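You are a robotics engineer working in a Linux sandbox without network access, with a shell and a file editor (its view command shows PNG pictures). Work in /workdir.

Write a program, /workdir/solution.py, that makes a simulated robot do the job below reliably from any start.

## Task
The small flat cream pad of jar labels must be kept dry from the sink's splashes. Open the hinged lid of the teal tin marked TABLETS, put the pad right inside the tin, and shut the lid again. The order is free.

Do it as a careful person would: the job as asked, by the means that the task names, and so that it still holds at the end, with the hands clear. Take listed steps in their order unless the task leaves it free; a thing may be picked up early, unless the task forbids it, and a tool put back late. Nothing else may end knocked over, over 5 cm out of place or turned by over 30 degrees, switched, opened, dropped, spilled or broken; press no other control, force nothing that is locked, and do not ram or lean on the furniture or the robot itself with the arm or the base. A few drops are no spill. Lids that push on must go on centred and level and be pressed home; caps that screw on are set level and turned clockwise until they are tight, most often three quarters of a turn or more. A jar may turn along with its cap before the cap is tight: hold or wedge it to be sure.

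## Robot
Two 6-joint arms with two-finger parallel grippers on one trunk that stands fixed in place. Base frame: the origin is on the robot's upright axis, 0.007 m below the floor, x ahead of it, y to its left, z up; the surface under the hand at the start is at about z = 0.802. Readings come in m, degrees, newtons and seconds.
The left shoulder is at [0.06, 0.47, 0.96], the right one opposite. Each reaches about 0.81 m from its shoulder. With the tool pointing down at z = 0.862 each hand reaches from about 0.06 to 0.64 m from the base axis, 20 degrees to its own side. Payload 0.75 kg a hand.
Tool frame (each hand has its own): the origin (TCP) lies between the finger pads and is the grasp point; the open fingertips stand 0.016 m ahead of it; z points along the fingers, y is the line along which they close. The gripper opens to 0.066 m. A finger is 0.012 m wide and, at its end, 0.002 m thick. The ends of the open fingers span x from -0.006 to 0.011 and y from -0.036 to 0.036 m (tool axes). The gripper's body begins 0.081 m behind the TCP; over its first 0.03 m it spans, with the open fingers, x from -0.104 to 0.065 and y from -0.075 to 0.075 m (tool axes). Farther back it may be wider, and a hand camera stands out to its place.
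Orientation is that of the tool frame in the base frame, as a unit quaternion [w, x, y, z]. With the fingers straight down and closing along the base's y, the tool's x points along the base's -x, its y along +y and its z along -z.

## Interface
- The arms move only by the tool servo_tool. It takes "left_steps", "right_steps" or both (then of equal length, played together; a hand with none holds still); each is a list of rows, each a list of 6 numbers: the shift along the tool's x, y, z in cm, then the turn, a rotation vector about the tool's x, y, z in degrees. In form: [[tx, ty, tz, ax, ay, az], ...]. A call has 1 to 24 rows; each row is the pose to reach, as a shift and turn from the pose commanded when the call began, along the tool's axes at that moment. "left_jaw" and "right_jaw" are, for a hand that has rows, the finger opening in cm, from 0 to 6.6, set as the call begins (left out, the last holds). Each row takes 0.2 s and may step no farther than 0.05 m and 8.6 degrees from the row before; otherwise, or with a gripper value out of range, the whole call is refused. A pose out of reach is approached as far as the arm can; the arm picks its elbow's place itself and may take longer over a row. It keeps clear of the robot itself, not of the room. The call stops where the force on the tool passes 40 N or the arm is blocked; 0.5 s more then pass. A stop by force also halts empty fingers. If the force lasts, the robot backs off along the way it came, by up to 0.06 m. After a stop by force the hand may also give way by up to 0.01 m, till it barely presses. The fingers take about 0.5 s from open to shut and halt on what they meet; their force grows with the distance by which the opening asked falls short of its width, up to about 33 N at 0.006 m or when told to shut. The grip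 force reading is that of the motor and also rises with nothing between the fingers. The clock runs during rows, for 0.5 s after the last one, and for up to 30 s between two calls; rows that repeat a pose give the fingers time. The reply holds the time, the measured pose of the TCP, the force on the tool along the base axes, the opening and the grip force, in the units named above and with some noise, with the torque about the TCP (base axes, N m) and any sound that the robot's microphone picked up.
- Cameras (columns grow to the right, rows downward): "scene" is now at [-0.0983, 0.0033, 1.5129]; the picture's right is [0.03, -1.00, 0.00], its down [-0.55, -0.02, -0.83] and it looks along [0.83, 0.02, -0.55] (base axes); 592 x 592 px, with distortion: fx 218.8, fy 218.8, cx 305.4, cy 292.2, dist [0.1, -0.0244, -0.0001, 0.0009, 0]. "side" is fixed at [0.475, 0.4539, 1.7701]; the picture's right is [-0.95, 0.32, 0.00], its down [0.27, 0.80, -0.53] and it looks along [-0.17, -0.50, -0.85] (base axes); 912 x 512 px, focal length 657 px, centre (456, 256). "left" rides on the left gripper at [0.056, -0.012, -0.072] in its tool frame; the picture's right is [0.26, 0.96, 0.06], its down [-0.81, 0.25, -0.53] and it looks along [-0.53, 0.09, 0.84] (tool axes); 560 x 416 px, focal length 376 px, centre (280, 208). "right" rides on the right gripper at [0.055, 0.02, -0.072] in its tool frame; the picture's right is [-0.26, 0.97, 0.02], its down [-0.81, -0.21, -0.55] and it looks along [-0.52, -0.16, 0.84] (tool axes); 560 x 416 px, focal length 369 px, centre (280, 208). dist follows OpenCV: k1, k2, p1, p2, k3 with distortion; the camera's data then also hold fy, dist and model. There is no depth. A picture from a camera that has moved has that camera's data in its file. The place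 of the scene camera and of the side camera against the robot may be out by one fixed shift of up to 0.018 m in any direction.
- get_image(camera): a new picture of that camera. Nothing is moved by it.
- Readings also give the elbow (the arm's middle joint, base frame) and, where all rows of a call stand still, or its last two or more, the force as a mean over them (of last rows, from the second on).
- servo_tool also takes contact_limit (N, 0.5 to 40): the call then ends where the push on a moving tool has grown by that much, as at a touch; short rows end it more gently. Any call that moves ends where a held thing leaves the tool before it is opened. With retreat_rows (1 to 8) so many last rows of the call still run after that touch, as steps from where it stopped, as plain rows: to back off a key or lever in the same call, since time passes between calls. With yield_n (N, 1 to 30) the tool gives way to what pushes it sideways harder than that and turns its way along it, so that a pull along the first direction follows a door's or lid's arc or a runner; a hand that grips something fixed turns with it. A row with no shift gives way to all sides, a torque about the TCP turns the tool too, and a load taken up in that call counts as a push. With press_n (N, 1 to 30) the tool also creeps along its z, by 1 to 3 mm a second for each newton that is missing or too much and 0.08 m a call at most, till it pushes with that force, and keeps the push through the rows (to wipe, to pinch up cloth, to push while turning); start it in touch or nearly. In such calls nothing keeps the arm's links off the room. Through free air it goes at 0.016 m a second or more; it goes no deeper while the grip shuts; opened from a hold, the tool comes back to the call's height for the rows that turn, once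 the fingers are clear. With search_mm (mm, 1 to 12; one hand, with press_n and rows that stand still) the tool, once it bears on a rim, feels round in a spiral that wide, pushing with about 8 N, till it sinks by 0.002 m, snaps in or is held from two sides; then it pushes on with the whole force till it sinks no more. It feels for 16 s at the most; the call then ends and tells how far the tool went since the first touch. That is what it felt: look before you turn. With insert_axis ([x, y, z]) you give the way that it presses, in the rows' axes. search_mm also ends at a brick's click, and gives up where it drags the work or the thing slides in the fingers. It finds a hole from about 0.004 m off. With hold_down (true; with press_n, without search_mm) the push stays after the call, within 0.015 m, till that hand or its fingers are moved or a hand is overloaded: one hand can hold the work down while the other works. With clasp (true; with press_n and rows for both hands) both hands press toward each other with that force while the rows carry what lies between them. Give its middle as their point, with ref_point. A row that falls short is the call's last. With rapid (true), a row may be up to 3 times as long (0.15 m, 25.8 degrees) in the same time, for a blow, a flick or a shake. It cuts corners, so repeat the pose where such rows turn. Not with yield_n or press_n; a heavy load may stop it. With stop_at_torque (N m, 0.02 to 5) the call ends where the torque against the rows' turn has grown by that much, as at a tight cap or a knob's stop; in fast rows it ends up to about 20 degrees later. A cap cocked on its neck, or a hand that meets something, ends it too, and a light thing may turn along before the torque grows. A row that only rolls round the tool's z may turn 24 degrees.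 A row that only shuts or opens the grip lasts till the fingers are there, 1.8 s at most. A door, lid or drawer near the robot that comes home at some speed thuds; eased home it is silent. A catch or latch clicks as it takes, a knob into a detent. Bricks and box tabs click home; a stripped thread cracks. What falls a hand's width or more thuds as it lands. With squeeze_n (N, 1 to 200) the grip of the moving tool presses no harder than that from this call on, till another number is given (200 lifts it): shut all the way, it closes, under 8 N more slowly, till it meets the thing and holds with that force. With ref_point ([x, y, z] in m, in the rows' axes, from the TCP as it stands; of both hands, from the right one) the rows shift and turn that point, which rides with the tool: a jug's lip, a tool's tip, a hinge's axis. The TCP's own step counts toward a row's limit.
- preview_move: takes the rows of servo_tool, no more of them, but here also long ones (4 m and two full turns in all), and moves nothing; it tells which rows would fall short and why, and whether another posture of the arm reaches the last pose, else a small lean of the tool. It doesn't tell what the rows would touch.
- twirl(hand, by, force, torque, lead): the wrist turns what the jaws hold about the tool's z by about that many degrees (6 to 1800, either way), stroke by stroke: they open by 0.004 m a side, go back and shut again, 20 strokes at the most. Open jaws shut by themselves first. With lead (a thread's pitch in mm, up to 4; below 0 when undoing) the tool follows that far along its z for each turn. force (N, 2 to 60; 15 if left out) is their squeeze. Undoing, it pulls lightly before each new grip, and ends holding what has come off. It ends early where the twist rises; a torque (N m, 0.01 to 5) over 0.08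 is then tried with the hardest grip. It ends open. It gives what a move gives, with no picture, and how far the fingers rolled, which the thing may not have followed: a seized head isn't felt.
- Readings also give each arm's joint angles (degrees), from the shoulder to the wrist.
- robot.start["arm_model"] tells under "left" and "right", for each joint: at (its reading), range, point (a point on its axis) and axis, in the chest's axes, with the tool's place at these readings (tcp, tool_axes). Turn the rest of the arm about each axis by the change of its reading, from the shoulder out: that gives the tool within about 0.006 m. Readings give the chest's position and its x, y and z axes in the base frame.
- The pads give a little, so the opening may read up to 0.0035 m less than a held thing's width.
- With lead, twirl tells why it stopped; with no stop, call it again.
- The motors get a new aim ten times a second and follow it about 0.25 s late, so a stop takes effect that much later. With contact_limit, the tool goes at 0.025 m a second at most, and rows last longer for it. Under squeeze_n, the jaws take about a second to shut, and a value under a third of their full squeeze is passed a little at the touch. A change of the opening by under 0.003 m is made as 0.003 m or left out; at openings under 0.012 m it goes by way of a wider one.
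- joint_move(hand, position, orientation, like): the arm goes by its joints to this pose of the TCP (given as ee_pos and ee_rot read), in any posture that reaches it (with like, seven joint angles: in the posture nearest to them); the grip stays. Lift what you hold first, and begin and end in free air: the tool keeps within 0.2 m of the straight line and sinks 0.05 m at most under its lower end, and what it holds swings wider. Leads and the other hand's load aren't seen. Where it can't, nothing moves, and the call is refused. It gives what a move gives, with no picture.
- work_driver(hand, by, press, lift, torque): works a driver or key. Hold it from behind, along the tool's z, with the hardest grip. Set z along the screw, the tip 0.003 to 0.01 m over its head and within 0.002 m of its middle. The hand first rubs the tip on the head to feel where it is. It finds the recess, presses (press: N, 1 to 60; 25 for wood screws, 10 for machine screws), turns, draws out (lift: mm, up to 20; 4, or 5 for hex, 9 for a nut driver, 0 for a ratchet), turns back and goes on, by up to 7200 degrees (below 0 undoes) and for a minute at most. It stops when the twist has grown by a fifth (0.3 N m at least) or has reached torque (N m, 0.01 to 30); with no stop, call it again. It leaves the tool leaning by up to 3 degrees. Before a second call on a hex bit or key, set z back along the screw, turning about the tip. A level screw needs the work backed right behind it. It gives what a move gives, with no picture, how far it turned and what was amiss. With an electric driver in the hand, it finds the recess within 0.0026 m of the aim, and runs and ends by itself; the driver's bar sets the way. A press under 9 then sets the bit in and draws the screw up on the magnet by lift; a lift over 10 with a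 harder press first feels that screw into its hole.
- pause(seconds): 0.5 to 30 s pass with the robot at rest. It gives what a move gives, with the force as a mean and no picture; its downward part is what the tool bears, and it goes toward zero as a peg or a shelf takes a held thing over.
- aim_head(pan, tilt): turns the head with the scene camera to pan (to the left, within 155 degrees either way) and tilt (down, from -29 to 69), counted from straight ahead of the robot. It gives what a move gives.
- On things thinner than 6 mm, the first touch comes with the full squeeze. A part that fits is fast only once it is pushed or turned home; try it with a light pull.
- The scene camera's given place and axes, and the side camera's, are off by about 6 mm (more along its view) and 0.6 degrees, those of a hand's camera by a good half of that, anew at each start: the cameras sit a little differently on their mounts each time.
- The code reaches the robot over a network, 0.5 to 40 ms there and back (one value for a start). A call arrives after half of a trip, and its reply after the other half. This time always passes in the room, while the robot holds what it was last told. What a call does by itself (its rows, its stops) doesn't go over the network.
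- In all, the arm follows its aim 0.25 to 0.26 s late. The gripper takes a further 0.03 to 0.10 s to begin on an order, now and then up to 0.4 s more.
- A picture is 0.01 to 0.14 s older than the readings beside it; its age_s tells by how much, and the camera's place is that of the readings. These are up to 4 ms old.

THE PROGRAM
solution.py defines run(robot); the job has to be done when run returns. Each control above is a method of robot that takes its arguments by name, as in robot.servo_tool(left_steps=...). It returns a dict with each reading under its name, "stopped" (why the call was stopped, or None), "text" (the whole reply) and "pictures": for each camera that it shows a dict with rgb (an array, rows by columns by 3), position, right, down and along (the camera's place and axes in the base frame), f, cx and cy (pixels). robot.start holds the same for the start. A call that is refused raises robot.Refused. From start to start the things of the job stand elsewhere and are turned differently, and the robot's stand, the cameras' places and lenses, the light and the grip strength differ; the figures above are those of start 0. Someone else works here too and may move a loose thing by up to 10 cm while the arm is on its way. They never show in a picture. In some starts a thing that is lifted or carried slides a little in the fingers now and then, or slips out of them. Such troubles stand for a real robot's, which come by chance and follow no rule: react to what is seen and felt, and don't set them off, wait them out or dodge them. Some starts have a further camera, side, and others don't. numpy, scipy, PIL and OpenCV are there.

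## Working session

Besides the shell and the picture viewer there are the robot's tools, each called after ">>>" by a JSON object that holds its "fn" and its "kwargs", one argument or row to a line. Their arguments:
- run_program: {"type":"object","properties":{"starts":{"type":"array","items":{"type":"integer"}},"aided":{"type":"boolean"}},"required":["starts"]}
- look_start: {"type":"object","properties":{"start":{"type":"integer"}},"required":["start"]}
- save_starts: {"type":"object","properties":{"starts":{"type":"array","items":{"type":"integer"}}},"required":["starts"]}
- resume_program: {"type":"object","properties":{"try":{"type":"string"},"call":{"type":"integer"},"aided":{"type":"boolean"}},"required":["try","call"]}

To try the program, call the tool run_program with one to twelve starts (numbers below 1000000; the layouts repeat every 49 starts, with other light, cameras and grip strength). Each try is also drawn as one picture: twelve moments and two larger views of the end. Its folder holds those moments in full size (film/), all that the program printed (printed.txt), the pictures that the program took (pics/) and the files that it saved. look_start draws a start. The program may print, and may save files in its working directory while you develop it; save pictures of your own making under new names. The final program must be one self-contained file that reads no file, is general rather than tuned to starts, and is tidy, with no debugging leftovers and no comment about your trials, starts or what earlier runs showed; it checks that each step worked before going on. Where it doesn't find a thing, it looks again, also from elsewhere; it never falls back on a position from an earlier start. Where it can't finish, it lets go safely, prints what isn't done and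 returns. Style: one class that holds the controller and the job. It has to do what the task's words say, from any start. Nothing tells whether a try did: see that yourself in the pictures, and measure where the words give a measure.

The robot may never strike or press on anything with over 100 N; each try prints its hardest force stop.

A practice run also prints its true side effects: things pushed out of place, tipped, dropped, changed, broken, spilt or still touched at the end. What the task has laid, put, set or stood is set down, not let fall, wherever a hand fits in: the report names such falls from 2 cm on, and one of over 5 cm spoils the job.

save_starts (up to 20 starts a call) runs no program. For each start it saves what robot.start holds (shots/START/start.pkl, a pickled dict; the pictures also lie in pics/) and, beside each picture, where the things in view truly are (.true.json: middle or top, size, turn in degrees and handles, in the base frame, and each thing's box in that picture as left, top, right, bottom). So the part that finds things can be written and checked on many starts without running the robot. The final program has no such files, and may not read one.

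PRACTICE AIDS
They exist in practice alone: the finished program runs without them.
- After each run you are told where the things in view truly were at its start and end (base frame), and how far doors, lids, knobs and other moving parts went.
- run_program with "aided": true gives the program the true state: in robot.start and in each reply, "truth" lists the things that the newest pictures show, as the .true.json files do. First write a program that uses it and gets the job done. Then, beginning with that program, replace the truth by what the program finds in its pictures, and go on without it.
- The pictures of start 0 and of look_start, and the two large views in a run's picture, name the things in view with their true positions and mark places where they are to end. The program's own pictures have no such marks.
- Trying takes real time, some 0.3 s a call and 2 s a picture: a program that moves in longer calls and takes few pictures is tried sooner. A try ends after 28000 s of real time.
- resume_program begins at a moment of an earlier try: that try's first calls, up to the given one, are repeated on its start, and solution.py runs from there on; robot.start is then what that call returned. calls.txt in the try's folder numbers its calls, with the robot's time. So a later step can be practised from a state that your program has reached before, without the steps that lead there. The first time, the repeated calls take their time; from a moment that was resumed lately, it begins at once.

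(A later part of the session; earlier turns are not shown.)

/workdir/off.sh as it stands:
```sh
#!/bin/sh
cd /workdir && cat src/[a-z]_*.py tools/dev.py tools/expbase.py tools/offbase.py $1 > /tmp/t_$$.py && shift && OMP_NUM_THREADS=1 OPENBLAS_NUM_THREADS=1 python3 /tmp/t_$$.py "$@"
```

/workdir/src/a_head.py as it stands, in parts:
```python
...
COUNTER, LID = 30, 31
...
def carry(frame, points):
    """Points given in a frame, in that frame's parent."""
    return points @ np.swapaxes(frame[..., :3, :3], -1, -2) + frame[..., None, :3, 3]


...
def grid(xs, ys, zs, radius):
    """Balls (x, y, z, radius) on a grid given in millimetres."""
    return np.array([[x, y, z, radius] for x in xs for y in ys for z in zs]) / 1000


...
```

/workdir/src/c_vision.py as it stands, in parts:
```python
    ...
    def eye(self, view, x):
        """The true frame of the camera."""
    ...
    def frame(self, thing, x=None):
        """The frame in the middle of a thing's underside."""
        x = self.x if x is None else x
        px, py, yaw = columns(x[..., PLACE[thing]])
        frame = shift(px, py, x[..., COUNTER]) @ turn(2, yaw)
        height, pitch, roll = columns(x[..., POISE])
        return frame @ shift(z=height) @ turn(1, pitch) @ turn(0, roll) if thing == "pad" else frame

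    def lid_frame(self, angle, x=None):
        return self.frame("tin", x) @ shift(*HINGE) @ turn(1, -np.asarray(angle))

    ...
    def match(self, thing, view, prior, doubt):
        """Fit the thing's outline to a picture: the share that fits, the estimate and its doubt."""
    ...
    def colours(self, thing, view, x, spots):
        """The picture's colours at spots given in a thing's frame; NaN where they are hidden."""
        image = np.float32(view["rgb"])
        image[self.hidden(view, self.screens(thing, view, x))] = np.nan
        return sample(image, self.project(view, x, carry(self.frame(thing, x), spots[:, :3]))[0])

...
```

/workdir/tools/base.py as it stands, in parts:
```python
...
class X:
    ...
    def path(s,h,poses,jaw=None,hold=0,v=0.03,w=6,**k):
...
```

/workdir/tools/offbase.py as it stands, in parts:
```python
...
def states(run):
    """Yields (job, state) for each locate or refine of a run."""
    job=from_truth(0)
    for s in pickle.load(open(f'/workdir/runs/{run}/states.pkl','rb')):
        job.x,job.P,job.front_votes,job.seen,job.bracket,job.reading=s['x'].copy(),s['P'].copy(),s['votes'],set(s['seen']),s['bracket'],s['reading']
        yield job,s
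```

>>> {"fn": "run_program", "kwargs": {
  "starts": [120,126,127,128,129,130,131,132,133,134,135,137],
  "aided": true
}}

```text
start 120: the program ran to its end; ended at 513 s after 319 calls; force stops 0; side effects: none; picture: runs/063_start120/film.png
truly, at the start (base frame, m): tablets tin lid middle [0.43, 0.065, 0.97], turned to -0.0 degrees (shut 0.0, open 100.0); pad of jar labels middle [0.422, 0.223, 0.919], turned -79.0 degrees; tablets tin middle [0.43, 0.066, 0.941], turned 8.0 degrees; right fryer dial middle [0.569, 0.168, 1.163], turned to 0.0 degrees (shut 0.0, open 240.0); left fryer dial middle [0.553, 0.342, 1.163], turned to 0.0 degrees (shut 0.0, open 240.0); right fryer drawer middle [0.611, 0.172, 0.993], slid to 0.0 (shut 0.0, open 0.2); washing-up bowl middle [0.575, -0.585, 0.88], turned -85.0 degrees
truly, at the end (base frame, m): tablets tin lid middle [0.426, 0.066, 0.97], turned to -0.0 degrees (shut 0.0, open 100.0); pad of jar labels middle [0.418, 0.062, 0.938], turned 98.0 degrees; tablets tin middle [0.426, 0.067, 0.941], turned 7.0 degrees; left fryer dial middle [0.553, 0.342, 1.163], turned to 0.0 degrees (shut 0.0, open 240.0); left fryer drawer middle [0.595, 0.346, 0.993], slid to 0.0 (shut 0.0, open 0.2); right fryer dial middle [0.569, 0.168, 1.163], turned to 0.0 degrees (shut 0.0, open 240.0)
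truly, parts that move: tablets tin lid turns from 0 (shut) to 100 (open) degrees: -0 at the start, -0 to 98.2 on the way, -0 at the end; right fryer dial turns from 0 (shut) to 240 (open) degrees: 0 at the start, 0 to 0 on the way, 0 at the end; left fryer dial turns from 0 (shut) to 240 (open) degrees: 0 at the start, 0 to 0 on the way, 0 at the end; right fryer drawer slides from 0 (shut) to 200 (open) mm: 0 at the start, 0 to 0 on the way, 0 at the end; left fryer drawer slides from 0 (shut) to 200 (open) mm: 0 at the start, 0 to 0 on the way, 0 at the end; hot tap turns from 0 (shut) to 80 (open) degrees: 0 at the start, 0 to 0 on the way, 0 at the end; dishwasher door turns from 0 (shut) to 88 (open) degrees: -0 at the start, -0 to -0 on the way, -0 at the end

start 126: the program ran to its end; ended at 580 s after 353 calls; force stops 0; side effects: none; picture: runs/063_start126/film.png
truly, at the start (base frame, m): tablets tin lid middle [0.488, -0.032, 0.968], turned to -0.0 degrees (shut 0.0, open 100.0); pad of jar labels middle [0.476, 0.164, 0.917], turned 168.0 degrees; tablets tin middle [0.488, -0.033, 0.939], turned 161.0 degrees; left fryer dial middle [0.649, 0.195, 1.162], turned to 0.0 degrees (shut 0.0, open 240.0); right fryer dial middle [0.649, 0.02, 1.162], turned to 0.0 degrees (shut 0.0, open 240.0)
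truly, at the end (base frame, m): tablets tin lid middle [0.459, -0.09, 1.023], turned to 96.2 degrees (shut 0.0, open 100.0); pad of jar labels middle [0.524, 0.207, 0.917], turned 168.0 degrees; tablets tin middle [0.485, -0.029, 0.939], turned 157.0 degrees
truly, parts that move: tablets tin lid turns from 0 (shut) to 100 (open) degrees: -0 at the start, -0 to 100 on the way, 96.2 at the end; left fryer dial turns from 0 (shut) to 240 (open) degrees: 0 at the start, 0 to 0 on the way, 0 at the end; right fryer dial turns from 0 (shut) to 240 (open) degrees: 0 at the start, 0 to 0 on the way, 0 at the end; right fryer drawer slides from 0 (shut) to 200 (open) mm: 0 at the start, 0 to 0 on the way, 0 at the end; left fryer drawer slides from 0 (shut) to 200 (open) mm: 0 at the start, 0 to 0 on the way, 0 at the end
Trouble: the pad isn't where it was seen.
Trouble: the tin isn't where it was seen.
Trouble: the tin isn't where it was seen.
Trouble: the tin isn't where it was seen.
Trouble: the tin isn't where it was seen.
Trouble: the tin isn't where it was seen.
Trouble: the tin isn't where it was seen.
Trouble: the tin isn't where it was seen.
Trouble: the tin isn't where it was seen.
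Trouble: the tin isn't where it was seen.
Trouble: the tin isn't where it was seen.
Trouble: the tin isn't where it was seen.
Not done: the pad isn't in the tin.

start 127: the program ran to its end; ended at 372 s after 230 calls; force stops 1, the hardest at 47 N; side effects: none; picture: runs/063_start127/film.png
truly, at the start (base frame, m): tablets tin lid middle [0.362, 0.066, 0.963], turned to -0.0 degrees (shut 0.0, open 100.0); pad of jar labels middle [0.439, 0.32, 0.912], turned -46.0 degrees; tablets tin middle [0.362, 0.067, 0.934], turned 7.0 degrees; left fryer dial middle [0.529, 0.305, 1.156], turned to 0.0 degrees (shut 0.0, open 240.0); right fryer dial middle [0.547, 0.131, 1.156], turned to 0.0 degrees (shut 0.0, open 240.0); left fryer drawer middle [0.571, 0.309, 0.986], slid to 0.0 (shut 0.0, open 0.2); right fryer drawer middle [0.589, 0.135, 0.986], slid to 0.0 (shut 0.0, open 0.2); air fryer middle [0.673, 0.232, 1.061], turned -84.0 degrees; washing-up bowl middle [0.551, -0.63, 0.873], turned -84.0 degrees
truly, at the end (base frame, m): tablets tin lid middle [0.361, 0.064, 0.963], turned to -0.0 degrees (shut 0.0, open 100.0); pad of jar labels middle [0.356, 0.063, 0.931], turned 96.0 degrees; tablets tin middle [0.361, 0.065, 0.934], turned 7.0 degrees; left fryer dial middle [0.529, 0.305, 1.156], turned to 0.0 degrees (shut 0.0, open 240.0); left fryer drawer middle [0.571, 0.309, 0.986], slid to 0.0 (shut 0.0, open 0.2); right fryer dial middle [0.547, 0.131, 1.156], turned to 0.0 degrees (shut 0.0, open 240.0)
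truly, parts that move: tablets tin lid turns from 0 (shut) to 100 (open) degrees: -0 at the start, -0 to 96.2 on the way, -0 at the end; left fryer dial turns from 0 (shut) to 240 (open) degrees: 0 at the start, 0 to 0 on the way, 0 at the end; right fryer dial turns from 0 (shut) to 240 (open) degrees: 0 at the start, 0 to 0 on the way, 0 at the end; left fryer drawer slides from 0 (shut) to 200 (open) mm: 0 at the start, 0 to 0 on the way, 0 at the end; right fryer drawer slides from 0 (shut) to 200 (open) mm: 0 at the start, 0 to 0 on the way, 0 at the end; dishwasher door turns from 0 (shut) to 88 (open) degrees: -0 at the start, -0 to -0 on the way, -0 at the end

start 128: the program ran to its end; ended at 213 s after 91 calls; force stops 0; side effects: none; picture: runs/063_start128/film.png
truly, at the start (base frame, m): tablets tin lid middle [0.372, -0.086, 0.974], turned to 8.2 degrees (shut 0.0, open 100.0); pad of jar labels middle [0.416, 0.078, 0.915], turned 52.0 degrees; tablets tin middle [0.372, -0.086, 0.937], turned 97.0 degrees; dishwasher tablet middle [0.353, -0.137, 0.923], turned -173.0 degrees; dishwasher tablet middle [0.401, -0.129, 0.923], turned -168.0 degrees; right fryer dial middle [0.563, -0.042, 1.16], turned to 0.0 degrees (shut 0.0, open 240.0); left fryer dial middle [0.549, 0.132, 1.16], turned to 0.0 degrees (shut 0.0, open 240.0); right fryer drawer middle [0.605, -0.039, 0.989], slid to 0.0 (shut 0.0, open 0.2)
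truly, at the end (base frame, m): tablets tin lid middle [0.373, -0.086, 0.966], turned to -0.0 degrees (shut 0.0, open 100.0); pad of jar labels middle [0.369, -0.075, 0.934], turned -98.0 degrees; tablets tin middle [0.372, -0.086, 0.937], turned 97.0 degrees; dishwasher tablet middle [0.354, -0.137, 0.923], turned -173.0 degrees; dishwasher tablet middle [0.401, -0.129, 0.923], turned -168.0 degrees; left fryer dial middle [0.549, 0.132, 1.16], turned to 0.0 degrees (shut 0.0, open 240.0)
truly, parts that move: tablets tin lid turns from 0 (shut) to 100 (open) degrees: 8.2 at the start, -0 to 97.7 on the way, -0 at the end; right fryer dial turns from 0 (shut) to 240 (open) degrees: 0 at the start, 0 to 0 on the way, 0 at the end; left fryer dial turns from 0 (shut) to 240 (open) degrees: 0 at the start, 0 to 0 on the way, 0 at the end; right fryer drawer slides from 0 (shut) to 200 (open) mm: 0 at the start, 0 to 0 on the way, 0 at the end; left fryer drawer slides from 0 (shut) to 200 (open) mm: 0 at the start, 0 to 0 on the way, 0 at the end; dishwasher door turns from 0 (shut) to 88 (open) degrees: -0 at the start, -0 to -0 on the way, -0 at the end

start 129: the program ran to its end; ended at 429 s after 301 calls; force stops 0; side effects: none; picture: runs/063_start129/film.png
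truly, at the start (base frame, m): tablets tin lid middle [0.43, 0.093, 0.954], turned to -0.0 degrees (shut 0.0, open 100.0); pad of jar labels middle [0.39, 0.334, 0.904], turned -54.0 degrees; tablets tin middle [0.431, 0.092, 0.926], turned -161.0 degrees; left fryer dial middle [0.564, 0.331, 1.148], turned to 0.0 degrees (shut 0.0, open 240.0); right fryer dial middle [0.584, 0.157, 1.148], turned to 0.0 degrees (shut 0.0, open 240.0); left fryer drawer middle [0.606, 0.336, 0.978], slid to 0.0 (shut 0.0, open 0.2); right fryer drawer middle [0.626, 0.162, 0.978], slid to 0.0 (shut 0.0, open 0.2)
truly, at the end (base frame, m): tablets tin lid middle [0.434, 0.087, 0.954], turned to -0.0 degrees (shut 0.0, open 100.0); pad of jar labels middle [0.432, 0.084, 0.923], turned -79.0 degrees; tablets tin middle [0.435, 0.086, 0.926], turned -169.0 degrees; left fryer dial middle [0.564, 0.331, 1.148], turned to 0.0 degrees (shut 0.0, open 240.0); left fryer drawer middle [0.606, 0.336, 0.978], slid to 0.0 (shut 0.0, open 0.2); right fryer dial middle [0.584, 0.157, 1.148], turned to 0.0 degrees (shut 0.0, open 240.0)
truly, parts that move: tablets tin lid turns from 0 (shut) to 100 (open) degrees: -0 at the start, -0 to 98.6 on the way, -0 at the end; left fryer dial turns from 0 (shut) to 240 (open) degrees: 0 at the start, 0 to 0 on the way, 0 at the end; right fryer dial turns from 0 (shut) to 240 (open) degrees: 0 at the start, 0 to 0 on the way, 0 at the end; left fryer drawer slides from 0 (shut) to 200 (open) mm: 0 at the start, 0 to 0 on the way, 0 at the end; right fryer drawer slides from 0 (shut) to 200 (open) mm: 0 at the start, 0 to 0 on the way, 0 at the end

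start 130: the program ran to its end; ended at 144 s after 76 calls; force stops 0; side effects: none; picture: runs/063_start130/film.png
truly, at the start (base frame, m): tablets tin lid middle [0.41, 0.029, 0.978], turned to 14.7 degrees (shut 0.0, open 100.0); pad of jar labels middle [0.408, 0.168, 0.913], turned 147.0 degrees; tablets tin middle [0.409, 0.03, 0.935], turned -157.0 degrees; dishwasher tablet middle [0.357, 0.036, 0.921], turned -66.0 degrees; dishwasher tablet middle [0.399, 0.053, 0.921], turned -63.0 degrees; left fryer dial middle [0.596, 0.292, 1.157], turned to 0.0 degrees (shut 0.0, open 240.0); right fryer dial middle [0.616, 0.118, 1.157], turned to 0.0 degrees (shut 0.0, open 240.0); dishwasher tablet middle [0.374, -0.011, 0.921], turned -67.0 degrees; left fryer drawer middle [0.637, 0.297, 0.987], slid to 0.0 (shut 0.0, open 0.2); right fryer drawer middle [0.658, 0.123, 0.987], slid to 0.0 (shut 0.0, open 0.2)
truly, at the end (base frame, m): tablets tin lid middle [0.409, 0.031, 0.964], turned to -0.0 degrees (shut 0.0, open 100.0); pad of jar labels middle [0.406, 0.03, 0.932], turned 113.0 degrees; tablets tin middle [0.409, 0.03, 0.935], turned -157.0 degrees; left fryer dial middle [0.596, 0.292, 1.157], turned to 0.0 degrees (shut 0.0, open 240.0)
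truly, parts that move: tablets tin lid turns from 0 (shut) to 100 (open) degrees: 14.7 at the start, -0 to 98.6 on the way, -0 at the end; left fryer dial turns from 0 (shut) to 240 (open) degrees: 0 at the start, 0 to 0 on the way, 0 at the end; right fryer dial turns from 0 (shut) to 240 (open) degrees: 0 at the start, 0 to 0 on the way, 0 at the end; left fryer drawer slides from 0 (shut) to 200 (open) mm: 0 at the start, 0 to 0 on the way, 0 at the end; right fryer drawer slides from 0 (shut) to 200 (open) mm: 0 at the start, 0 to 0 on the way, 0 at the end; dishwasher door turns from 0 (shut) to 88 (open) degrees: -0 at the start, -0 to -0 on the way, -0 at the end

start 131: the program ran to its end; ended at 161 s after 80 calls; force stops 0; side effects: none; picture: runs/063_start131/film.png
truly, at the start (base frame, m): tablets tin lid middle [0.433, 0.013, 0.971], turned to 15.0 degrees (shut 0.0, open 100.0); pad of jar labels middle [0.427, 0.175, 0.905], turned 109.0 degrees; tablets tin middle [0.431, 0.013, 0.927], turned -104.0 degrees; dishwasher tablet middle [0.42, 0.063, 0.914], turned -9.0 degrees; left fryer dial middle [0.625, 0.156, 1.15], turned to 0.0 degrees (shut 0.0, open 240.0); dishwasher tablet middle [0.407, 0.018, 0.914], turned -10.0 degrees; dishwasher tablet middle [0.395, -0.026, 0.914], turned -12.0 degrees; dishwasher tablet middle [0.442, -0.04, 0.914], turned -14.0 degrees; right fryer dial middle [0.615, -0.018, 1.15], turned to 0.0 degrees (shut 0.0, open 240.0); left fryer drawer middle [0.667, 0.154, 0.979], slid to 0.0 (shut 0.0, open 0.2)
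truly, at the end (base frame, m): tablets tin lid middle [0.43, 0.013, 0.956], turned to -0.0 degrees (shut 0.0, open 100.0); pad of jar labels middle [0.431, 0.022, 0.924], turned 165.0 degrees; tablets tin middle [0.431, 0.013, 0.927], turned -104.0 degrees
truly, parts that move: tablets tin lid turns from 0 (shut) to 100 (open) degrees: 15 at the start, -0 to 98.2 on the way, -0 at the end; left fryer dial turns from 0 (shut) to 240 (open) degrees: 0 at the start, 0 to 0 on the way, 0 at the end; right fryer dial turns from 0 (shut) to 240 (open) degrees: 0 at the start, 0 to 0 on the way, 0 at the end; left fryer drawer slides from 0 (shut) to 200 (open) mm: 0 at the start, 0 to 0 on the way, 0 at the end; right fryer drawer slides from 0 (shut) to 200 (open) mm: 0 at the start, 0 to 0 on the way, 0 at the end; dishwasher door turns from 0 (shut) to 88 (open) degrees: -0 at the start, -0 to -0 on the way, -0 at the end

start 132: the program ran to its end; ended at 507 s after 310 calls; force stops 0; side effects: none; picture: runs/063_start132/film.png
truly, at the start (base frame, m): tablets tin lid middle [0.534, -0.008, 0.96], turned to 0.0 degrees (shut 0.0, open 100.0); pad of jar labels middle [0.449, 0.193, 0.909], turned -72.0 degrees; tablets tin middle [0.534, -0.007, 0.931], turned -9.0 degrees; right fryer dial middle [0.648, 0.061, 1.154], turned to 0.0 degrees (shut 0.0, open 240.0); left fryer dial middle [0.65, 0.236, 1.154], turned to 0.0 degrees (shut 0.0, open 240.0)
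truly, at the end (base frame, m): tablets tin lid middle [0.532, -0.012, 0.96], turned to 0.0 degrees (shut 0.0, open 100.0); pad of jar labels middle [0.527, -0.01, 0.928], turned 80.0 degrees; tablets tin middle [0.532, -0.012, 0.931], turned -10.0 degrees
truly, parts that move: tablets tin lid turns from 0 (shut) to 100 (open) degrees: 0 at the start, 0 to 95.3 on the way, 0 at the end; right fryer dial turns from 0 (shut) to 240 (open) degrees: 0 at the start, 0 to 0 on the way, 0 at the end; left fryer dial turns from 0 (shut) to 240 (open) degrees: 0 at the start, 0 to 0 on the way, 0 at the end; right fryer drawer slides from 0 (shut) to 200 (open) mm: 0 at the start, 0 to 0.1 on the way, 0.1 at the end; left fryer drawer slides from 0 (shut) to 200 (open) mm: 0 at the start, 0 to 0 on the way, 0 at the end; hot tap turns from 0 (shut) to 80 (open) degrees: 0 at the start, 0 to 0 on the way, 0 at the end; dishwasher door turns from 0 (shut) to 88 (open) degrees: -0 at the start, -0 to -0 on the way, -0 at the end

start 133: the program ran to its end; ended at 120 s after 69 calls; force stops 0; side effects: none; picture: runs/063_start133/film.png
truly, at the start (base frame, m): tablets tin lid middle [0.471, 0.029, 0.985], turned to 16.5 degrees (shut 0.0, open 100.0); pad of jar labels middle [0.408, 0.257, 0.918], turned 154.0 degrees; tablets tin middle [0.469, 0.027, 0.94], turned -60.0 degrees; left fryer dial middle [0.587, 0.297, 1.162], turned to 0.0 degrees (shut 0.0, open 240.0); right fryer dial middle [0.607, 0.124, 1.162], turned to 0.0 degrees (shut 0.0, open 240.0); dishwasher tablet middle [0.426, 0.056, 0.926], turned 35.0 degrees; dishwasher tablet middle [0.466, 0.082, 0.926], turned 29.0 degrees; dishwasher tablet middle [0.448, 0.015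, 0.926], turned 34.0 degrees; dishwasher tablet middle [0.49, 0.04, 0.926], turned 35.0 degrees; dishwasher tablet middle [0.47, -0.026, 0.926], turned 31.0 degrees; dishwasher tablet middle [0.514, -0.003, 0.926], turned 30.0 degrees; left fryer drawer middle [0.629, 0.302, 0.992], slid to 0.0 (shut 0.0, open 0.2); right fryer drawer middle [0.649, 0.128, 0.992], slid to 0.0 (shut 0.0, open 0.2)
truly, at the end (base frame, m): tablets tin lid middle [0.468, 0.027, 0.969], turned to -0.0 degrees (shut 0.0, open 100.0); pad of jar labels middle [0.453, 0.038, 0.937], turned 128.0 degrees; tablets tin middle [0.469, 0.027, 0.94], turned -60.0 degrees; left fryer dial middle [0.587, 0.297, 1.162], turned to 0.0 degrees (shut 0.0, open 240.0); left fryer drawer middle [0.629, 0.302, 0.992], slid to 0.0 (shut 0.0, open 0.2)
truly, parts that move: tablets tin lid turns from 0 (shut) to 100 (open) degrees: 16.5 at the start, -0 to 98 on the way, -0 at the end; left fryer dial turns from 0 (shut) to 240 (open) degrees: 0 at the start, 0 to 0 on the way, 0 at the end; right fryer dial turns from 0 (shut) to 240 (open) degrees: 0 at the start, 0 to 0 on the way, 0 at the end; left fryer drawer slides from 0 (shut) to 200 (open) mm: 0 at the start, 0 to 0 on the way, 0 at the end; right fryer drawer slides from 0 (shut) to 200 (open) mm: 0 at the start, 0 to 0 on the way, 0 at the end; dishwasher door turns from 0 (shut) to 88 (open) degrees: -0 at the start, -0 to -0 on the way, -0 at the end

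start 134: the program ran to its end; ended at 290 s after 164 calls; force stops 0; side effects: none; picture: runs/063_start134/film.png
truly, at the start (base frame, m): tablets tin lid middle [0.393, 0.034, 0.97], turned to 7.7 degrees (shut 0.0, open 100.0); pad of jar labels middle [0.405, 0.268, 0.912], turned -48.0 degrees; tablets tin middle [0.393, 0.034, 0.934], turned 0.0 degrees; dishwasher tablet middle [0.346, 0.011, 0.92], turned 95.0 degrees; right fryer dial middle [0.58, 0.038, 1.156], turned to 0.0 degrees (shut 0.0, open 240.0); left fryer dial middle [0.587, 0.213, 1.156], turned to 0.0 degrees (shut 0.0, open 240.0); right fryer drawer middle [0.622, 0.037, 0.986], slid to 0.0 (shut 0.0, open 0.2); left fryer drawer middle [0.629, 0.212, 0.986], slid to 0.0 (shut 0.0, open 0.2); washing-up bowl middle [0.474, -0.715, 0.873], turned -92.0 degrees; tap spout middle [0.721, -0.583, 1.225], turned to 35.0 degrees (shut -40.0, open 40.0)
truly, at the end (base frame, m): tablets tin lid middle [0.392, 0.035, 0.963], turned to -0.0 degrees (shut 0.0, open 100.0); pad of jar labels middle [0.386, 0.034, 0.931], turned 90.0 degrees; tablets tin middle [0.392, 0.036, 0.934], turned 1.0 degrees; left fryer dial middle [0.587, 0.213, 1.156], turned to 0.0 degrees (shut 0.0, open 240.0)
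truly, parts that move: tablets tin lid turns from 0 (shut) to 100 (open) degrees: 7.7 at the start, -0 to 96.4 on the way, -0 at the end; right fryer dial turns from 0 (shut) to 240 (open) degrees: 0 at the start, 0 to 0 on the way, 0 at the end; left fryer dial turns from 0 (shut) to 240 (open) degrees: 0 at the start, 0 to 0 on the way, 0 at the end; right fryer drawer slides from 0 (shut) to 200 (open) mm: 0 at the start, 0 to 0 on the way, 0 at the end; left fryer drawer slides from 0 (shut) to 200 (open) mm: 0 at the start, 0 to 0 on the way, 0 at the end; tap spout turns from -40 (shut) to 40 (open) degrees: 35 at the start, 35 to 35 on the way, 35 at the end; dishwasher door turns from 0 (shut) to 88 (open) degrees: -0 at the start, -0 to -0 on the way, -0 at the end

start 135: the program ran to its end; ended at 391 s after 246 calls; force stops 0; side effects: none; picture: runs/063_start135/film.png
truly, at the start (base frame, m): tablets tin lid middle [0.393, -0.035, 0.97], turned to -0.0 degrees (shut 0.0, open 100.0); pad of jar labels middle [0.374, 0.172, 0.92], turned 18.0 degrees; tablets tin middle [0.394, -0.035, 0.942], turned -88.0 degrees; left fryer dial middle [0.573, 0.226, 1.164], turned to 0.0 degrees (shut 0.0, open 240.0); right fryer dial middle [0.579, 0.051, 1.164], turned to 0.0 degrees (shut 0.0, open 240.0); left fryer drawer middle [0.615, 0.227, 0.994], slid to 0.0 (shut 0.0, open 0.2); right fryer drawer middle [0.621, 0.052, 0.994], slid to 0.0 (shut 0.0, open 0.2); washing-up bowl middle [0.515, -0.716, 0.881], turned -87.0 degrees
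truly, at the end (base frame, m): tablets tin lid middle [0.392, -0.035, 0.97], turned to -0.0 degrees (shut 0.0, open 100.0); pad of jar labels middle [0.393, -0.034, 0.939], turned -2.0 degrees; tablets tin middle [0.393, -0.035, 0.942], turned -91.0 degrees; left fryer dial middle [0.573, 0.226, 1.164], turned to 0.0 degrees (shut 0.0, open 240.0)
truly, parts that move: tablets tin lid turns from 0 (shut) to 100 (open) degrees: -0 at the start, -0 to 96.1 on the way, -0 at the end; left fryer dial turns from 0 (shut) to 240 (open) degrees: 0 at the start, 0 to 0 on the way, 0 at the end; right fryer dial turns from 0 (shut) to 240 (open) degrees: 0 at the start, 0 to 0 on the way, 0 at the end; left fryer drawer slides from 0 (shut) to 200 (open) mm: 0 at the start, 0 to 0 on the way, 0 at the end; right fryer drawer slides from 0 (shut) to 200 (open) mm: 0 at the start, 0 to 0 on the way, 0 at the end
Trouble: the pad isn't where it was seen.

start 137: the program ran to its end; ended at 142 s after 73 calls; force stops 0; side effects: none; picture: runs/063_start137/film.png
truly, at the start (base frame, m): tablets tin lid middle [0.449, -0.02, 0.97], turned to 15.0 degrees (shut 0.0, open 100.0); pad of jar labels middle [0.471, 0.137, 0.904], turned -72.0 degrees; tablets tin middle [0.448, -0.019, 0.926], turned -98.0 degrees; dishwasher tablet middle [0.416, -0.062, 0.913], turned -6.0 degrees; dishwasher tablet middle [0.431, 0.03, 0.913], turned -3.0 degrees; dishwasher tablet middle [0.423, -0.017, 0.913], turned -3.0 degrees; dishwasher tablet middle [0.465, -0.071, 0.913], turned -8.0 degrees; dishwasher tablet middle [0.479, 0.025, 0.913], turned -8.0 degrees; right fryer dial middle [0.645, 0.025, 1.149], turned to 0.0 degrees (shut 0.0, open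 240.0); left fryer dial middle [0.648, 0.2, 1.149], turned to 0.0 degrees (shut 0.0, open 240.0)
truly, at the end (base frame, m): tablets tin lid middle [0.447, -0.019, 0.955], turned to -0.0 degrees (shut 0.0, open 100.0); pad of jar labels middle [0.447, -0.021, 0.923], turned -14.0 degrees; tablets tin middle [0.448, -0.019, 0.926], turned -98.0 degrees
truly, parts that move: tablets tin lid turns from 0 (shut) to 100 (open) degrees: 15 at the start, -0 to 97.2 on the way, -0 at the end; right fryer dial turns from 0 (shut) to 240 (open) degrees: 0 at the start, 0 to 0 on the way, 0 at the end; left fryer dial turns from 0 (shut) to 240 (open) degrees: 0 at the start, 0 to 0 on the way, 0 at the end; right fryer drawer slides from 0 (shut) to 200 (open) mm: 0 at the start, 0 to 0 on the way, 0 at the end; left fryer drawer slides from 0 (shut) to 200 (open) mm: 0 at the start, 0 to 0 on the way, 0 at the end; dishwasher door turns from 0 (shut) to 88 (open) degrees: -0 at the start, -0 to -0 on the way, -0 at the end
```

```bash
cd /workdir && grep -n "TROUBLE" runs/063_start126/fits.txt | head -3; n=$(grep -n "TROUBLE" runs/063_start126/fits.txt | head -1 | cut -d: -f1); sed -n "$((n-12)),$((n+60))p" runs/063_start126/fits.txt | cut -c1-220
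```

```text
99:209 TROUBLE the pad isn't where it was seen
116:221 TROUBLE the tin isn't where it was seen
131:234 TROUBLE the tin isn't where it was seen
189 tin/scene [0.91] at 0.481 -0.025 67 z0 0.914 lid 3.8 S0
189 arrange [-4] 69 False
189 swing the lid left [0, -10] (array([ 0.3995,  0.1177,  0.0012,  0.0108, -2.3825,  1.2787, -0.8694,  0.0129,  0.4358,  0.0041]),)
192 tin/left [0.92] at 0.482 -0.025 67 z0 0.915 lid 3.6 rel [ 2.  1. -3.] S1
194 tin/left [0.69, 0.69, 0.69] at 0.482 -0.025 67 z0 0.915 lid 3.6 rel [1. 2. 2.] S4
200 swung  l -0,-1,0 F 9,14,2 w 66.0 | tin [0.485, -0.029, 0.939] 157.0 0 lid 99.8
203 tin/left [0.83, 0.83, 0.83] at 0.481 -0.024 68 z0 0.915 lid 101.2 rel [-3. -3.  5.] S1
203 put the pad into the tin left [-4, -136] (array([ 0.9075, -0.4164, -0.0038, -0.0001,  0.0146,  1.078 ,  0.2683, -0.1139,  1.    ]),)
205 tin/left [0.98] at 0.482 -0.025 68 z0 0.915 lid 100.6 rel [-3.  2. -4.] S1
207 tin/left [0.72, 0.72, 0.72] at 0.482 -0.025 68 z0 0.915 lid 100.7 rel [1. 0. 1.] S1
207 pad/left [1.0] at 0.471 0.169 169 z0 0.915 lid 100.6 poise [ 0. -0.  0.] rel [ 0.  1. -1.] S1
209 pad/left [0.07, 0.07, 0.07] at 0.471 0.169 169 z0 0.915 lid 100.6 poise [ 0. -0.  0.] rel [-1. -5.  1.] S4
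209 TROUBLE the pad isn't where it was seen
212 fryer/scene [0.52, 0.52, 0.52] at 0.640 0.109 -1 z0 0.915 lid 100.6 S0
212 fryer/scene [0.57, 0.57] at 0.644 0.108 -0 z0 0.915 lid 100.7 S3
212 tin/scene [0.73, 0.72, 0.73] at 0.482 -0.025 68 z0 0.915 lid 100.6 S0
212 tin/scene [0.9, 0.9] at 0.481 -0.025 67 z0 0.915 lid -3.4 S9
212 pad/scene [0.0, 0.0, 0.0] at 0.470 0.169 169 z0 0.915 lid -3.4 poise [ 0. -0.  0.] S0
212 pad/scene [1.0] at 0.516 0.210 169 z0 0.915 lid -3.4 poise [0. 0. 0.] S0
214 tin/left [0.69, 0.69, 0.7] at 0.482 -0.027 67 z0 0.915 lid -1.1 rel [3. 5. 8.] S4
214 tin/left [0.3, 0.7] at 0.482 -0.027 67 z0 0.915 lid -0.6 rel [-0.  0.  0.] S0
216 tin/left [0.45, 0.45, 0.45] at 0.482 -0.027 67 z0 0.915 lid -1.1 rel [ 2.  1. -3.] S1
216 pad/left [1.0] at 0.515 0.211 169 z0 0.915 lid -1.2 poise [ 0. -0.  0.] rel [-2.  1. -6.] S2
216 inside False [269. 107.   6.]
216 drag -5 0.71 {'left': array([ 1.  ,  0.35, -1.3 ,  0.78, -1.  ]), 'right': array([ 1.  ,  0.35, -1.5 ,  0.78,  1.  ])}
218 tin/left [0.76, 0.75, 0.76] at 0.483 -0.028 68 z0 0.915 lid -1.2 rel [-1. -2.  6.] S2
218 tin/left [0.62, 0.77] at 0.483 -0.028 68 z0 0.915 lid -1.0 rel [ 0. -0. -0.] S0
221 tin/right [0.28, 0.28, 0.29] at 0.483 -0.029 68 z0 0.915 lid -1.2 rel [  3.   0. -16.] S5
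221 tin/right [0.31, 0.29] at 0.484 -0.021 71 z0 0.915 lid 4.5 rel [-7.  2. -5.] S5
221 TROUBLE the tin isn't where it was seen
225 fryer/scene [0.57, 0.57, 0.56] at 0.640 0.110 -1 z0 0.915 lid -1.2 S0
225 fryer/scene [0.61, 0.61] at 0.643 0.109 0 z0 0.915 lid -1.2 S3
225 tin/scene [0.82, 0.82, 0.82] at 0.482 -0.026 68 z0 0.915 lid -1.3 S1
225 pad/scene [1.0] at 0.514 0.211 169 z0 0.915 lid -1.4 poise [0. 0. 0.] S0
227 tin/left [0.7, 0.7, 0.7] at 0.481 -0.027 67 z0 0.915 lid -1.0 rel [1. 2. 1.] S1
227 tin/left [0.23, 0.24] at 0.463 -0.037 -16 z0 0.915 lid 11.1 rel [-156.   -1.   -0.] S0
229 tin/left [0.41, 0.37, 0.37] at 0.482 -0.027 68 z0 0.915 lid -1.0 rel [ 3. -1. -3.] S1
229 pad/left [1.0] at 0.513 0.212 169 z0 0.915 lid -1.1 poise [ 0. -0.  0.] rel [-1.  1. -6.] S2
229 inside False [268. 107.   6.]
229 drag -4 0.65 {'left': array([ 1.  ,  0.35, -1.1 ,  0.78, -1.  ]), 'right': array([ 1.  ,  0.35, -1.5 ,  0.78,  1.  ])}
231 tin/left [0.76, 0.76, 0.76] at 0.482 -0.028 68 z0 0.915 lid -1.0 rel [-3. -1.  6.] S2
231 tin/left [0.56, 0.76] at 0.482 -0.027 68 z0 0.915 lid -0.9 rel [0. 0. 0.] S0
234 tin/right [0.28, 0.28, 0.24] at 0.483 -0.027 68 z0 0.915 lid -1.1 rel [-6. -3. -2.] S1
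234 tin/right [0.3, 0.34] at 0.483 -0.023 69 z0 0.915 lid -3.0 rel [ -4.   1. -10.] S1
234 TROUBLE the tin isn't where it was seen
238 fryer/scene [0.56, 0.56, 0.56] at 0.639 0.111 -1 z0 0.915 lid -1.0 S0
238 fryer/scene [0.69, 0.69] at 0.642 0.110 0 z0 0.915 lid -1.0 S3
238 tin/scene [0.83, 0.83, 0.83] at 0.481 -0.027 68 z0 0.915 lid -1.1 S1
238 pad/scene [1.0] at 0.514 0.210 169 z0 0.915 lid -1.1 poise [0. 0. 0.] S0
240 tin/left [0.69, 0.7, 0.7] at 0.481 -0.028 68 z0 0.915 lid -1.0 rel [2. 2. 1.] S1
240 tin/left [0.23, 0.69] at 0.481 -0.028 68 z0 0.915 lid -0.6 rel [-0.  0.  0.] S0
242 tin/left [0.42, 0.42, 0.42] at 0.481 -0.028 68 z0 0.915 lid -1.0 rel [ 2. -0. -3.] S1
242 pad/left [1.0] at 0.513 0.210 169 z0 0.915 lid -1.0 poise [0. 0. 0.] rel [ 0.  0. -6.] S2
242 inside False [268. 106.   6.]
242 drag -4 0.65 {'left': array([ 1.  ,  0.35, -1.1 ,  0.78, -1.  ]), 'right': array([ 1.  ,  0.35, -1.5 ,  0.78,  1.  ])}
244 tin/left [0.72, 0.72, 0.72] at 0.481 -0.028 68 z0 0.915 lid -1.0 rel [-3. -2.  6.] S1
244 tin/left [0.3, 0.72] at 0.481 -0.028 68 z0 0.915 lid -0.9 rel [-0.  0.  0.] S0
247 tin/right [0.29, 0.29, 0.29] at 0.481 -0.029 68 z0 0.915 lid -1.0 rel [  6.   2. -20.] S3
247 tin/right [0.29, 0.27] at 0.491 -0.016 67 z0 0.915 lid 11.1 rel [-17.  10.   9.] S5
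247 TROUBLE the tin isn't where it was seen
251 fryer/scene [0.73, 0.73, 0.73] at 0.642 0.110 0 z0 0.915 lid -1.0 S0
251 fryer/scene [0.73, 0.72] at 0.642 0.109 0 z0 0.915 lid -1.0 S3
251 tin/scene [0.82, 0.82, 0.82] at 0.481 -0.027 68 z0 0.915 lid -1.1 S0
251 pad/scene [1.0] at 0.513 0.210 169 z0 0.915 lid -1.1 poise [0. 0. 0.] S0
253 tin/left [0.69, 0.69, 0.69] at 0.481 -0.028 68 z0 0.915 lid -0.9 rel [3. 2. 1.] S1
253 tin/left [0.31, 0.69] at 0.480 -0.028 67 z0 0.915 lid -0.5 rel [-0.  0.  0.] S1
255 pad/left [1.0] at 0.513 0.211 169 z0 0.915 lid -1.0 poise [0. 0. 0.] rel [-0.  1. -6.] S3
255 inside False [269. 106.   6.]
255 drag -4 0.65 {'left': array([ 1.  ,  0.35, -1.1 ,  0.78, -1.  ]), 'right': array([ 1.  ,  0.35, -1.5 ,  0.78,  1.  ])}
257 tin/left [0.75, 0.75, 0.75] at 0.481 -0.029 68 z0 0.915 lid -1.0 rel [-3. -2.  6.] S1
257 tin/left [0.69, 0.75] at 0.481 -0.029 68 z0 0.915 lid -1.0 rel [ 0. -0.  0.] S0
260 tin/right [0.25, 0.28, 0.28] at 0.481 -0.029 68 z0 0.915 lid -1.0 rel [  6.   2. -20.] S3
260 tin/right [0.66, 0.27] at 0.479 -0.026 68 z0 0.915 lid 97.7 rel [-4. -0. -2.] S2
```

```bash
cd /workdir && python3 tools/fs.py 3 0.8 063_start126:212,214,218,221,260 2>&1 | tail -3; cat tools/fs.py; sed -n '160,200p' runs/063_start126/fits.txt | cut -c1-160
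```

```text
import sys,glob,cv2,numpy as np
# usage: fs.py cols scale run:pattern ...
n,scale=int(sys.argv[1]),float(sys.argv[2]); ims=[]
for a in sys.argv[3:]:
    run,pats=a.split(':')
    for p in pats.split(','):
        for f in sorted(glob.glob(f'/workdir/runs/{run}/'+(p if '/' in p else f'fit_{p}*'))):
            im=cv2.resize(cv2.imread(f),(int(560*scale),int(416*scale)),interpolation=cv2.INTER_AREA); cv2.putText(im,run[4:]+' '+f.split('/')[-1][:-4],(4,14),0,.45,(0,255,255),1); ims.append(im)
while len(ims)%n: ims.append(ims[0]*0)
cv2.imwrite('/workdir/v/a.png',np.vstack([np.hstack(ims[i:i+n]) for i in range(0,len(ims),n)]))
260 TROUBLE the tin isn't where it was seen
264 fryer/scene [0.75, 0.75, 0.75] at 0.641 0.111 1 z0 0.915 lid 97.7 S0
264 fryer/scene [0.73, 0.73] at 0.642 0.109 0 z0 0.915 lid 97.7 S3
264 tin/scene [0.63, 0.63, 0.63] at 0.481 -0.026 67 z0 0.915 lid 96.9 S1
264 tin/scene [0.77, 0.79] at 0.481 -0.025 69 z0 0.915 lid -3.4 S1
264 pad/scene [1.0] at 0.514 0.210 169 z0 0.915 lid -3.4 poise [0. 0. 0.] S0
266 tin/left [0.66, 0.69, 0.65] at 0.481 -0.027 68 z0 0.915 lid -1.0 rel [3. 5. 2.] S3
266 tin/left [0.23, 0.6] at 0.481 -0.028 68 z0 0.915 lid -0.6 rel [-0.  0.  0.] S0
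268 pad/left [1.0] at 0.513 0.211 170 z0 0.915 lid -1.1 poise [0. 0. 0.] rel [-0.  1. -6.] S2
268 inside False [269. 105.   6.]
268 drag -4 0.65 {'left': array([ 1.  ,  0.35, -1.1 ,  0.78, -1.  ]), 'right': array([ 1.  ,  0.35, -1.5 ,  0.78,  1.  ])}
270 tin/left [0.71, 0.72, 0.72] at 0.481 -0.028 68 z0 0.915 lid -1.1 rel [-3. -2.  6.] S1
270 tin/left [0.66, 0.71] at 0.481 -0.028 68 z0 0.915 lid -1.0 rel [-0.  0.  0.] S0
273 tin/right [0.26, 0.26, 0.26] at 0.480 -0.030 68 z0 0.915 lid -0.9 rel [  4.  -1. -11.] S3
273 tin/right [0.67, 0.27] at 0.479 -0.029 67 z0 0.915 lid 95.6 rel [ 1. -3.  0.] S2
273 TROUBLE the tin isn't where it was seen
277 fryer/scene [0.77, 0.77, 0.77] at 0.641 0.111 1 z0 0.915 lid 95.6 S0
277 fryer/scene [0.75, 0.75] at 0.641 0.109 1 z0 0.915 lid 95.6 S3
277 tin/scene [0.69, 0.69, 0.69] at 0.481 -0.027 67 z0 0.915 lid 95.6 S1
277 tin/scene [0.81, 0.85] at 0.481 -0.026 68 z0 0.915 lid -3.5 S2
277 pad/scene [1.0] at 0.514 0.210 170 z0 0.915 lid -3.5 poise [0. 0. 0.] S0
279 tin/left [0.69, 0.69, 0.68] at 0.480 -0.028 68 z0 0.915 lid -1.1 rel [4. 3. 2.] S3
279 tin/left [0.22, 0.62] at 0.480 -0.029 67 z0 0.915 lid -0.6 rel [0. 0. 0.] S1
281 pad/left [0.99] at 0.513 0.211 170 z0 0.915 lid -1.2 poise [0. 0. 0.] rel [-0.  0. -6.] S2
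281 inside False [269. 105.   6.]
281 drag -4 0.65 {'left': array([ 1.  ,  0.35, -1.1 ,  0.78, -1.  ]), 'right': array([ 1.  ,  0.35, -1.5 ,  0.78,  1.  ])}
283 tin/left [0.74, 0.74, 0.74] at 0.481 -0.029 68 z0 0.915 lid -1.1 rel [-3. -2.  5.] S1
283 tin/left [0.67, 0.73] at 0.481 -0.029 68 z0 0.915 lid -0.9 rel [-0.  0.  0.] S0
286 tin/right [0.25, 0.25, 0.25] at 0.479 -0.031 67 z0 0.915 lid -0.8 rel [  9.   0. -18.] S9
286 tin/right [0.73, 0.27] at 0.481 -0.028 67 z0 0.915 lid 95.1 rel [-1. -3.  1.] S1
286 TROUBLE the tin isn't where it was seen
290 fryer/scene [0.78, 0.78, 0.78] at 0.641 0.112 1 z0 0.915 lid 95.1 S0
290 fryer/scene [0.79, 0.79] at 0.641 0.110 1 z0 0.915 lid 95.1 S3
290 tin/scene [0.7, 0.7, 0.7] at 0.481 -0.027 67 z0 0.915 lid 95.1 S0
290 tin/scene [0.81, 0.85] at 0.481 -0.026 68 z0 0.915 lid -3.4 S2
290 pad/scene [1.0] at 0.514 0.210 169 z0 0.915 lid -3.4 poise [0. 0. 0.] S0
292 tin/left [0.69, 0.69, 0.69] at 0.480 -0.028 68 z0 0.915 lid -1.0 rel [3. 4. 2.] S3
292 tin/left [0.7, 0.68] at 0.480 -0.028 67 z0 0.915 lid -0.2 rel [-1.  1.  1.] S7
294 tin/left [0.4, 0.41, 0.4] at 0.481 -0.028 68 z0 0.915 lid -0.9 rel [ 2.  1. -3.] S1
294 pad/left [1.0] at 0.513 0.211 169 z0 0.915 lid -1.1 poise [0. 0. 0.] rel [-1.  0. -7.] S3
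294 inside False [269. 105.   6.]
```

View /workdir/v/a.png

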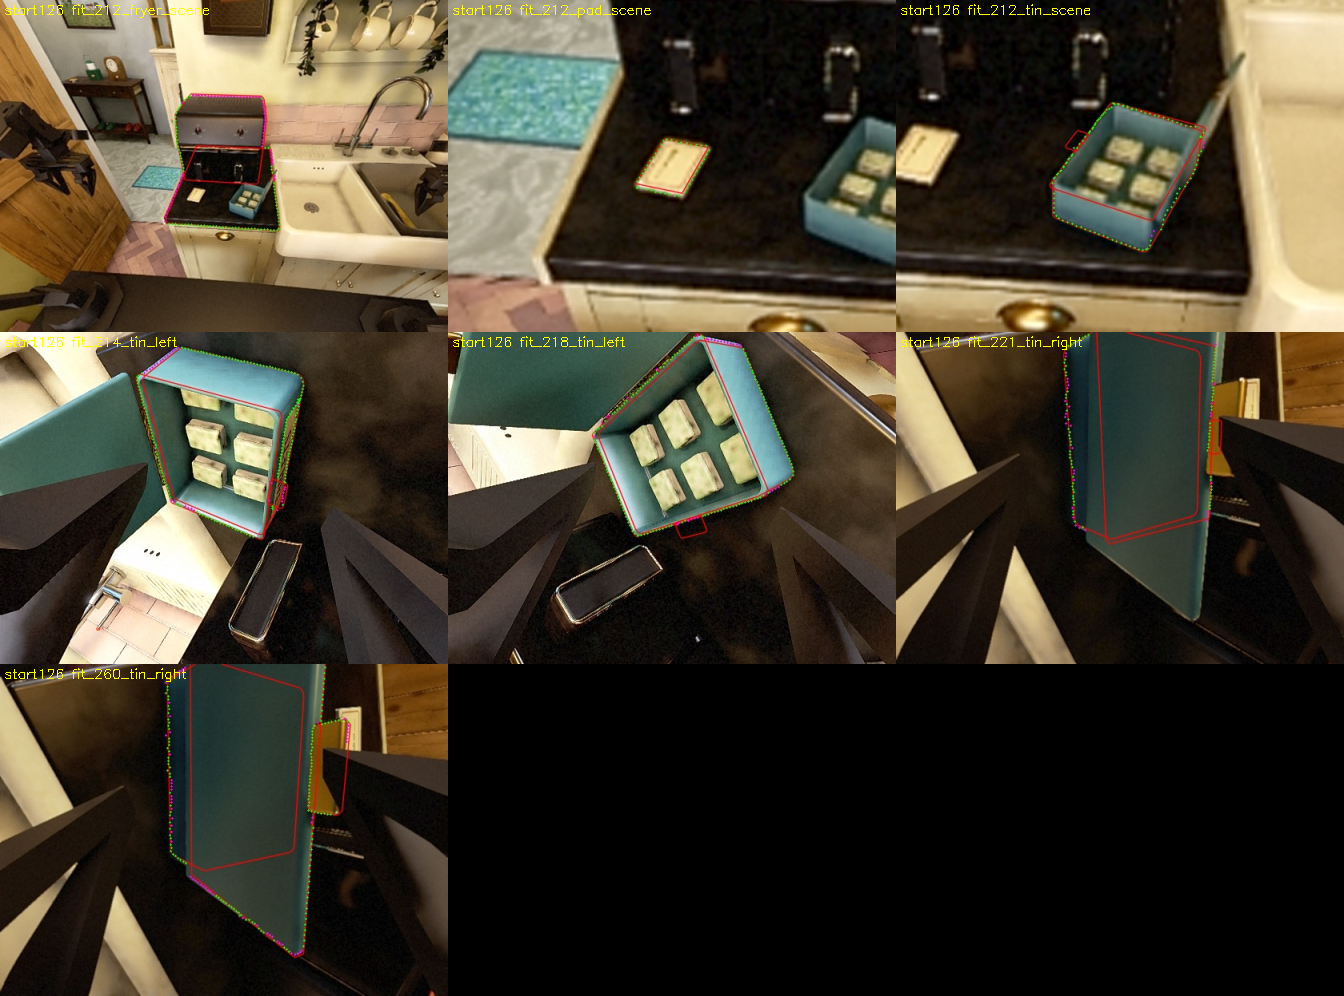

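```bash
cd /workdir && cat > /tmp/lf.py <<'EOF'
runs=sorted(os.path.basename(os.path.dirname(f)) for f in glob.glob('/workdir/runs/06[3]*/states.pkl')+glob.glob('/workdir/runs/05[789]*/states.pkl'))
out=[]
for run in runs[int(sys.argv[1])::2]:
    S=list(pickle.load(open(f'/workdir/runs/{run}/states.pkl','rb')))
    for i,(job,s) in enumerate(states(run)):
        if s['thing']!='tin' or i+1>=len(S) or 'tin' not in S[i+1]['seen']: continue
        x=S[i+1]['x'].copy(); v=s['view']
        true=np.radians(s['truth']['tablets tin lid']['now'])
        x=job.x.copy()
        if 'tin' not in job.seen: x=S[i+1]['x'].copy()
        x[LID]=true
        sh,x,_=job.match('tin',v,x,job.P)
        if sh<.45: continue
        for tag,a in [('true',x[LID])]+[('false',0.)]*bool(true>1):
            y=x.copy(); y[LID]=a
            lid=job.lid_frame(a,y); eye=(np.linalg.inv(lid)@job.eye(v,y))[:3,3]-[.056,0,0]
            spots=carry(np.linalg.inv(job.frame('tin',y))@lid,grid(range(12,102,6),range(-63,64,6),(3,),0)[:,:3])
            c=job.colours('tin',v,y,spots); c=c[np.isfinite(c[:,0])]
            out.append((run,s['n'],v['camera'],s['how'],tag,eye[2]/np.linalg.norm(eye),c))
pickle.dump(out,open(f'/tmp/lf{sys.argv[1]}.pkl','wb'))
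EOF
(./off.sh /tmp/lf.py 0 > /tmp/lf0.txt 2>&1 &) ; timeout 560 ./off.sh /tmp/lf.py 1; sleep 15; cat /tmp/lf0.txt; ls -la /tmp/lf*.pkl
```

```text
-rw-r--r-- 1 agent agent 3738202 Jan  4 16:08 /tmp/lf1.pkl
```

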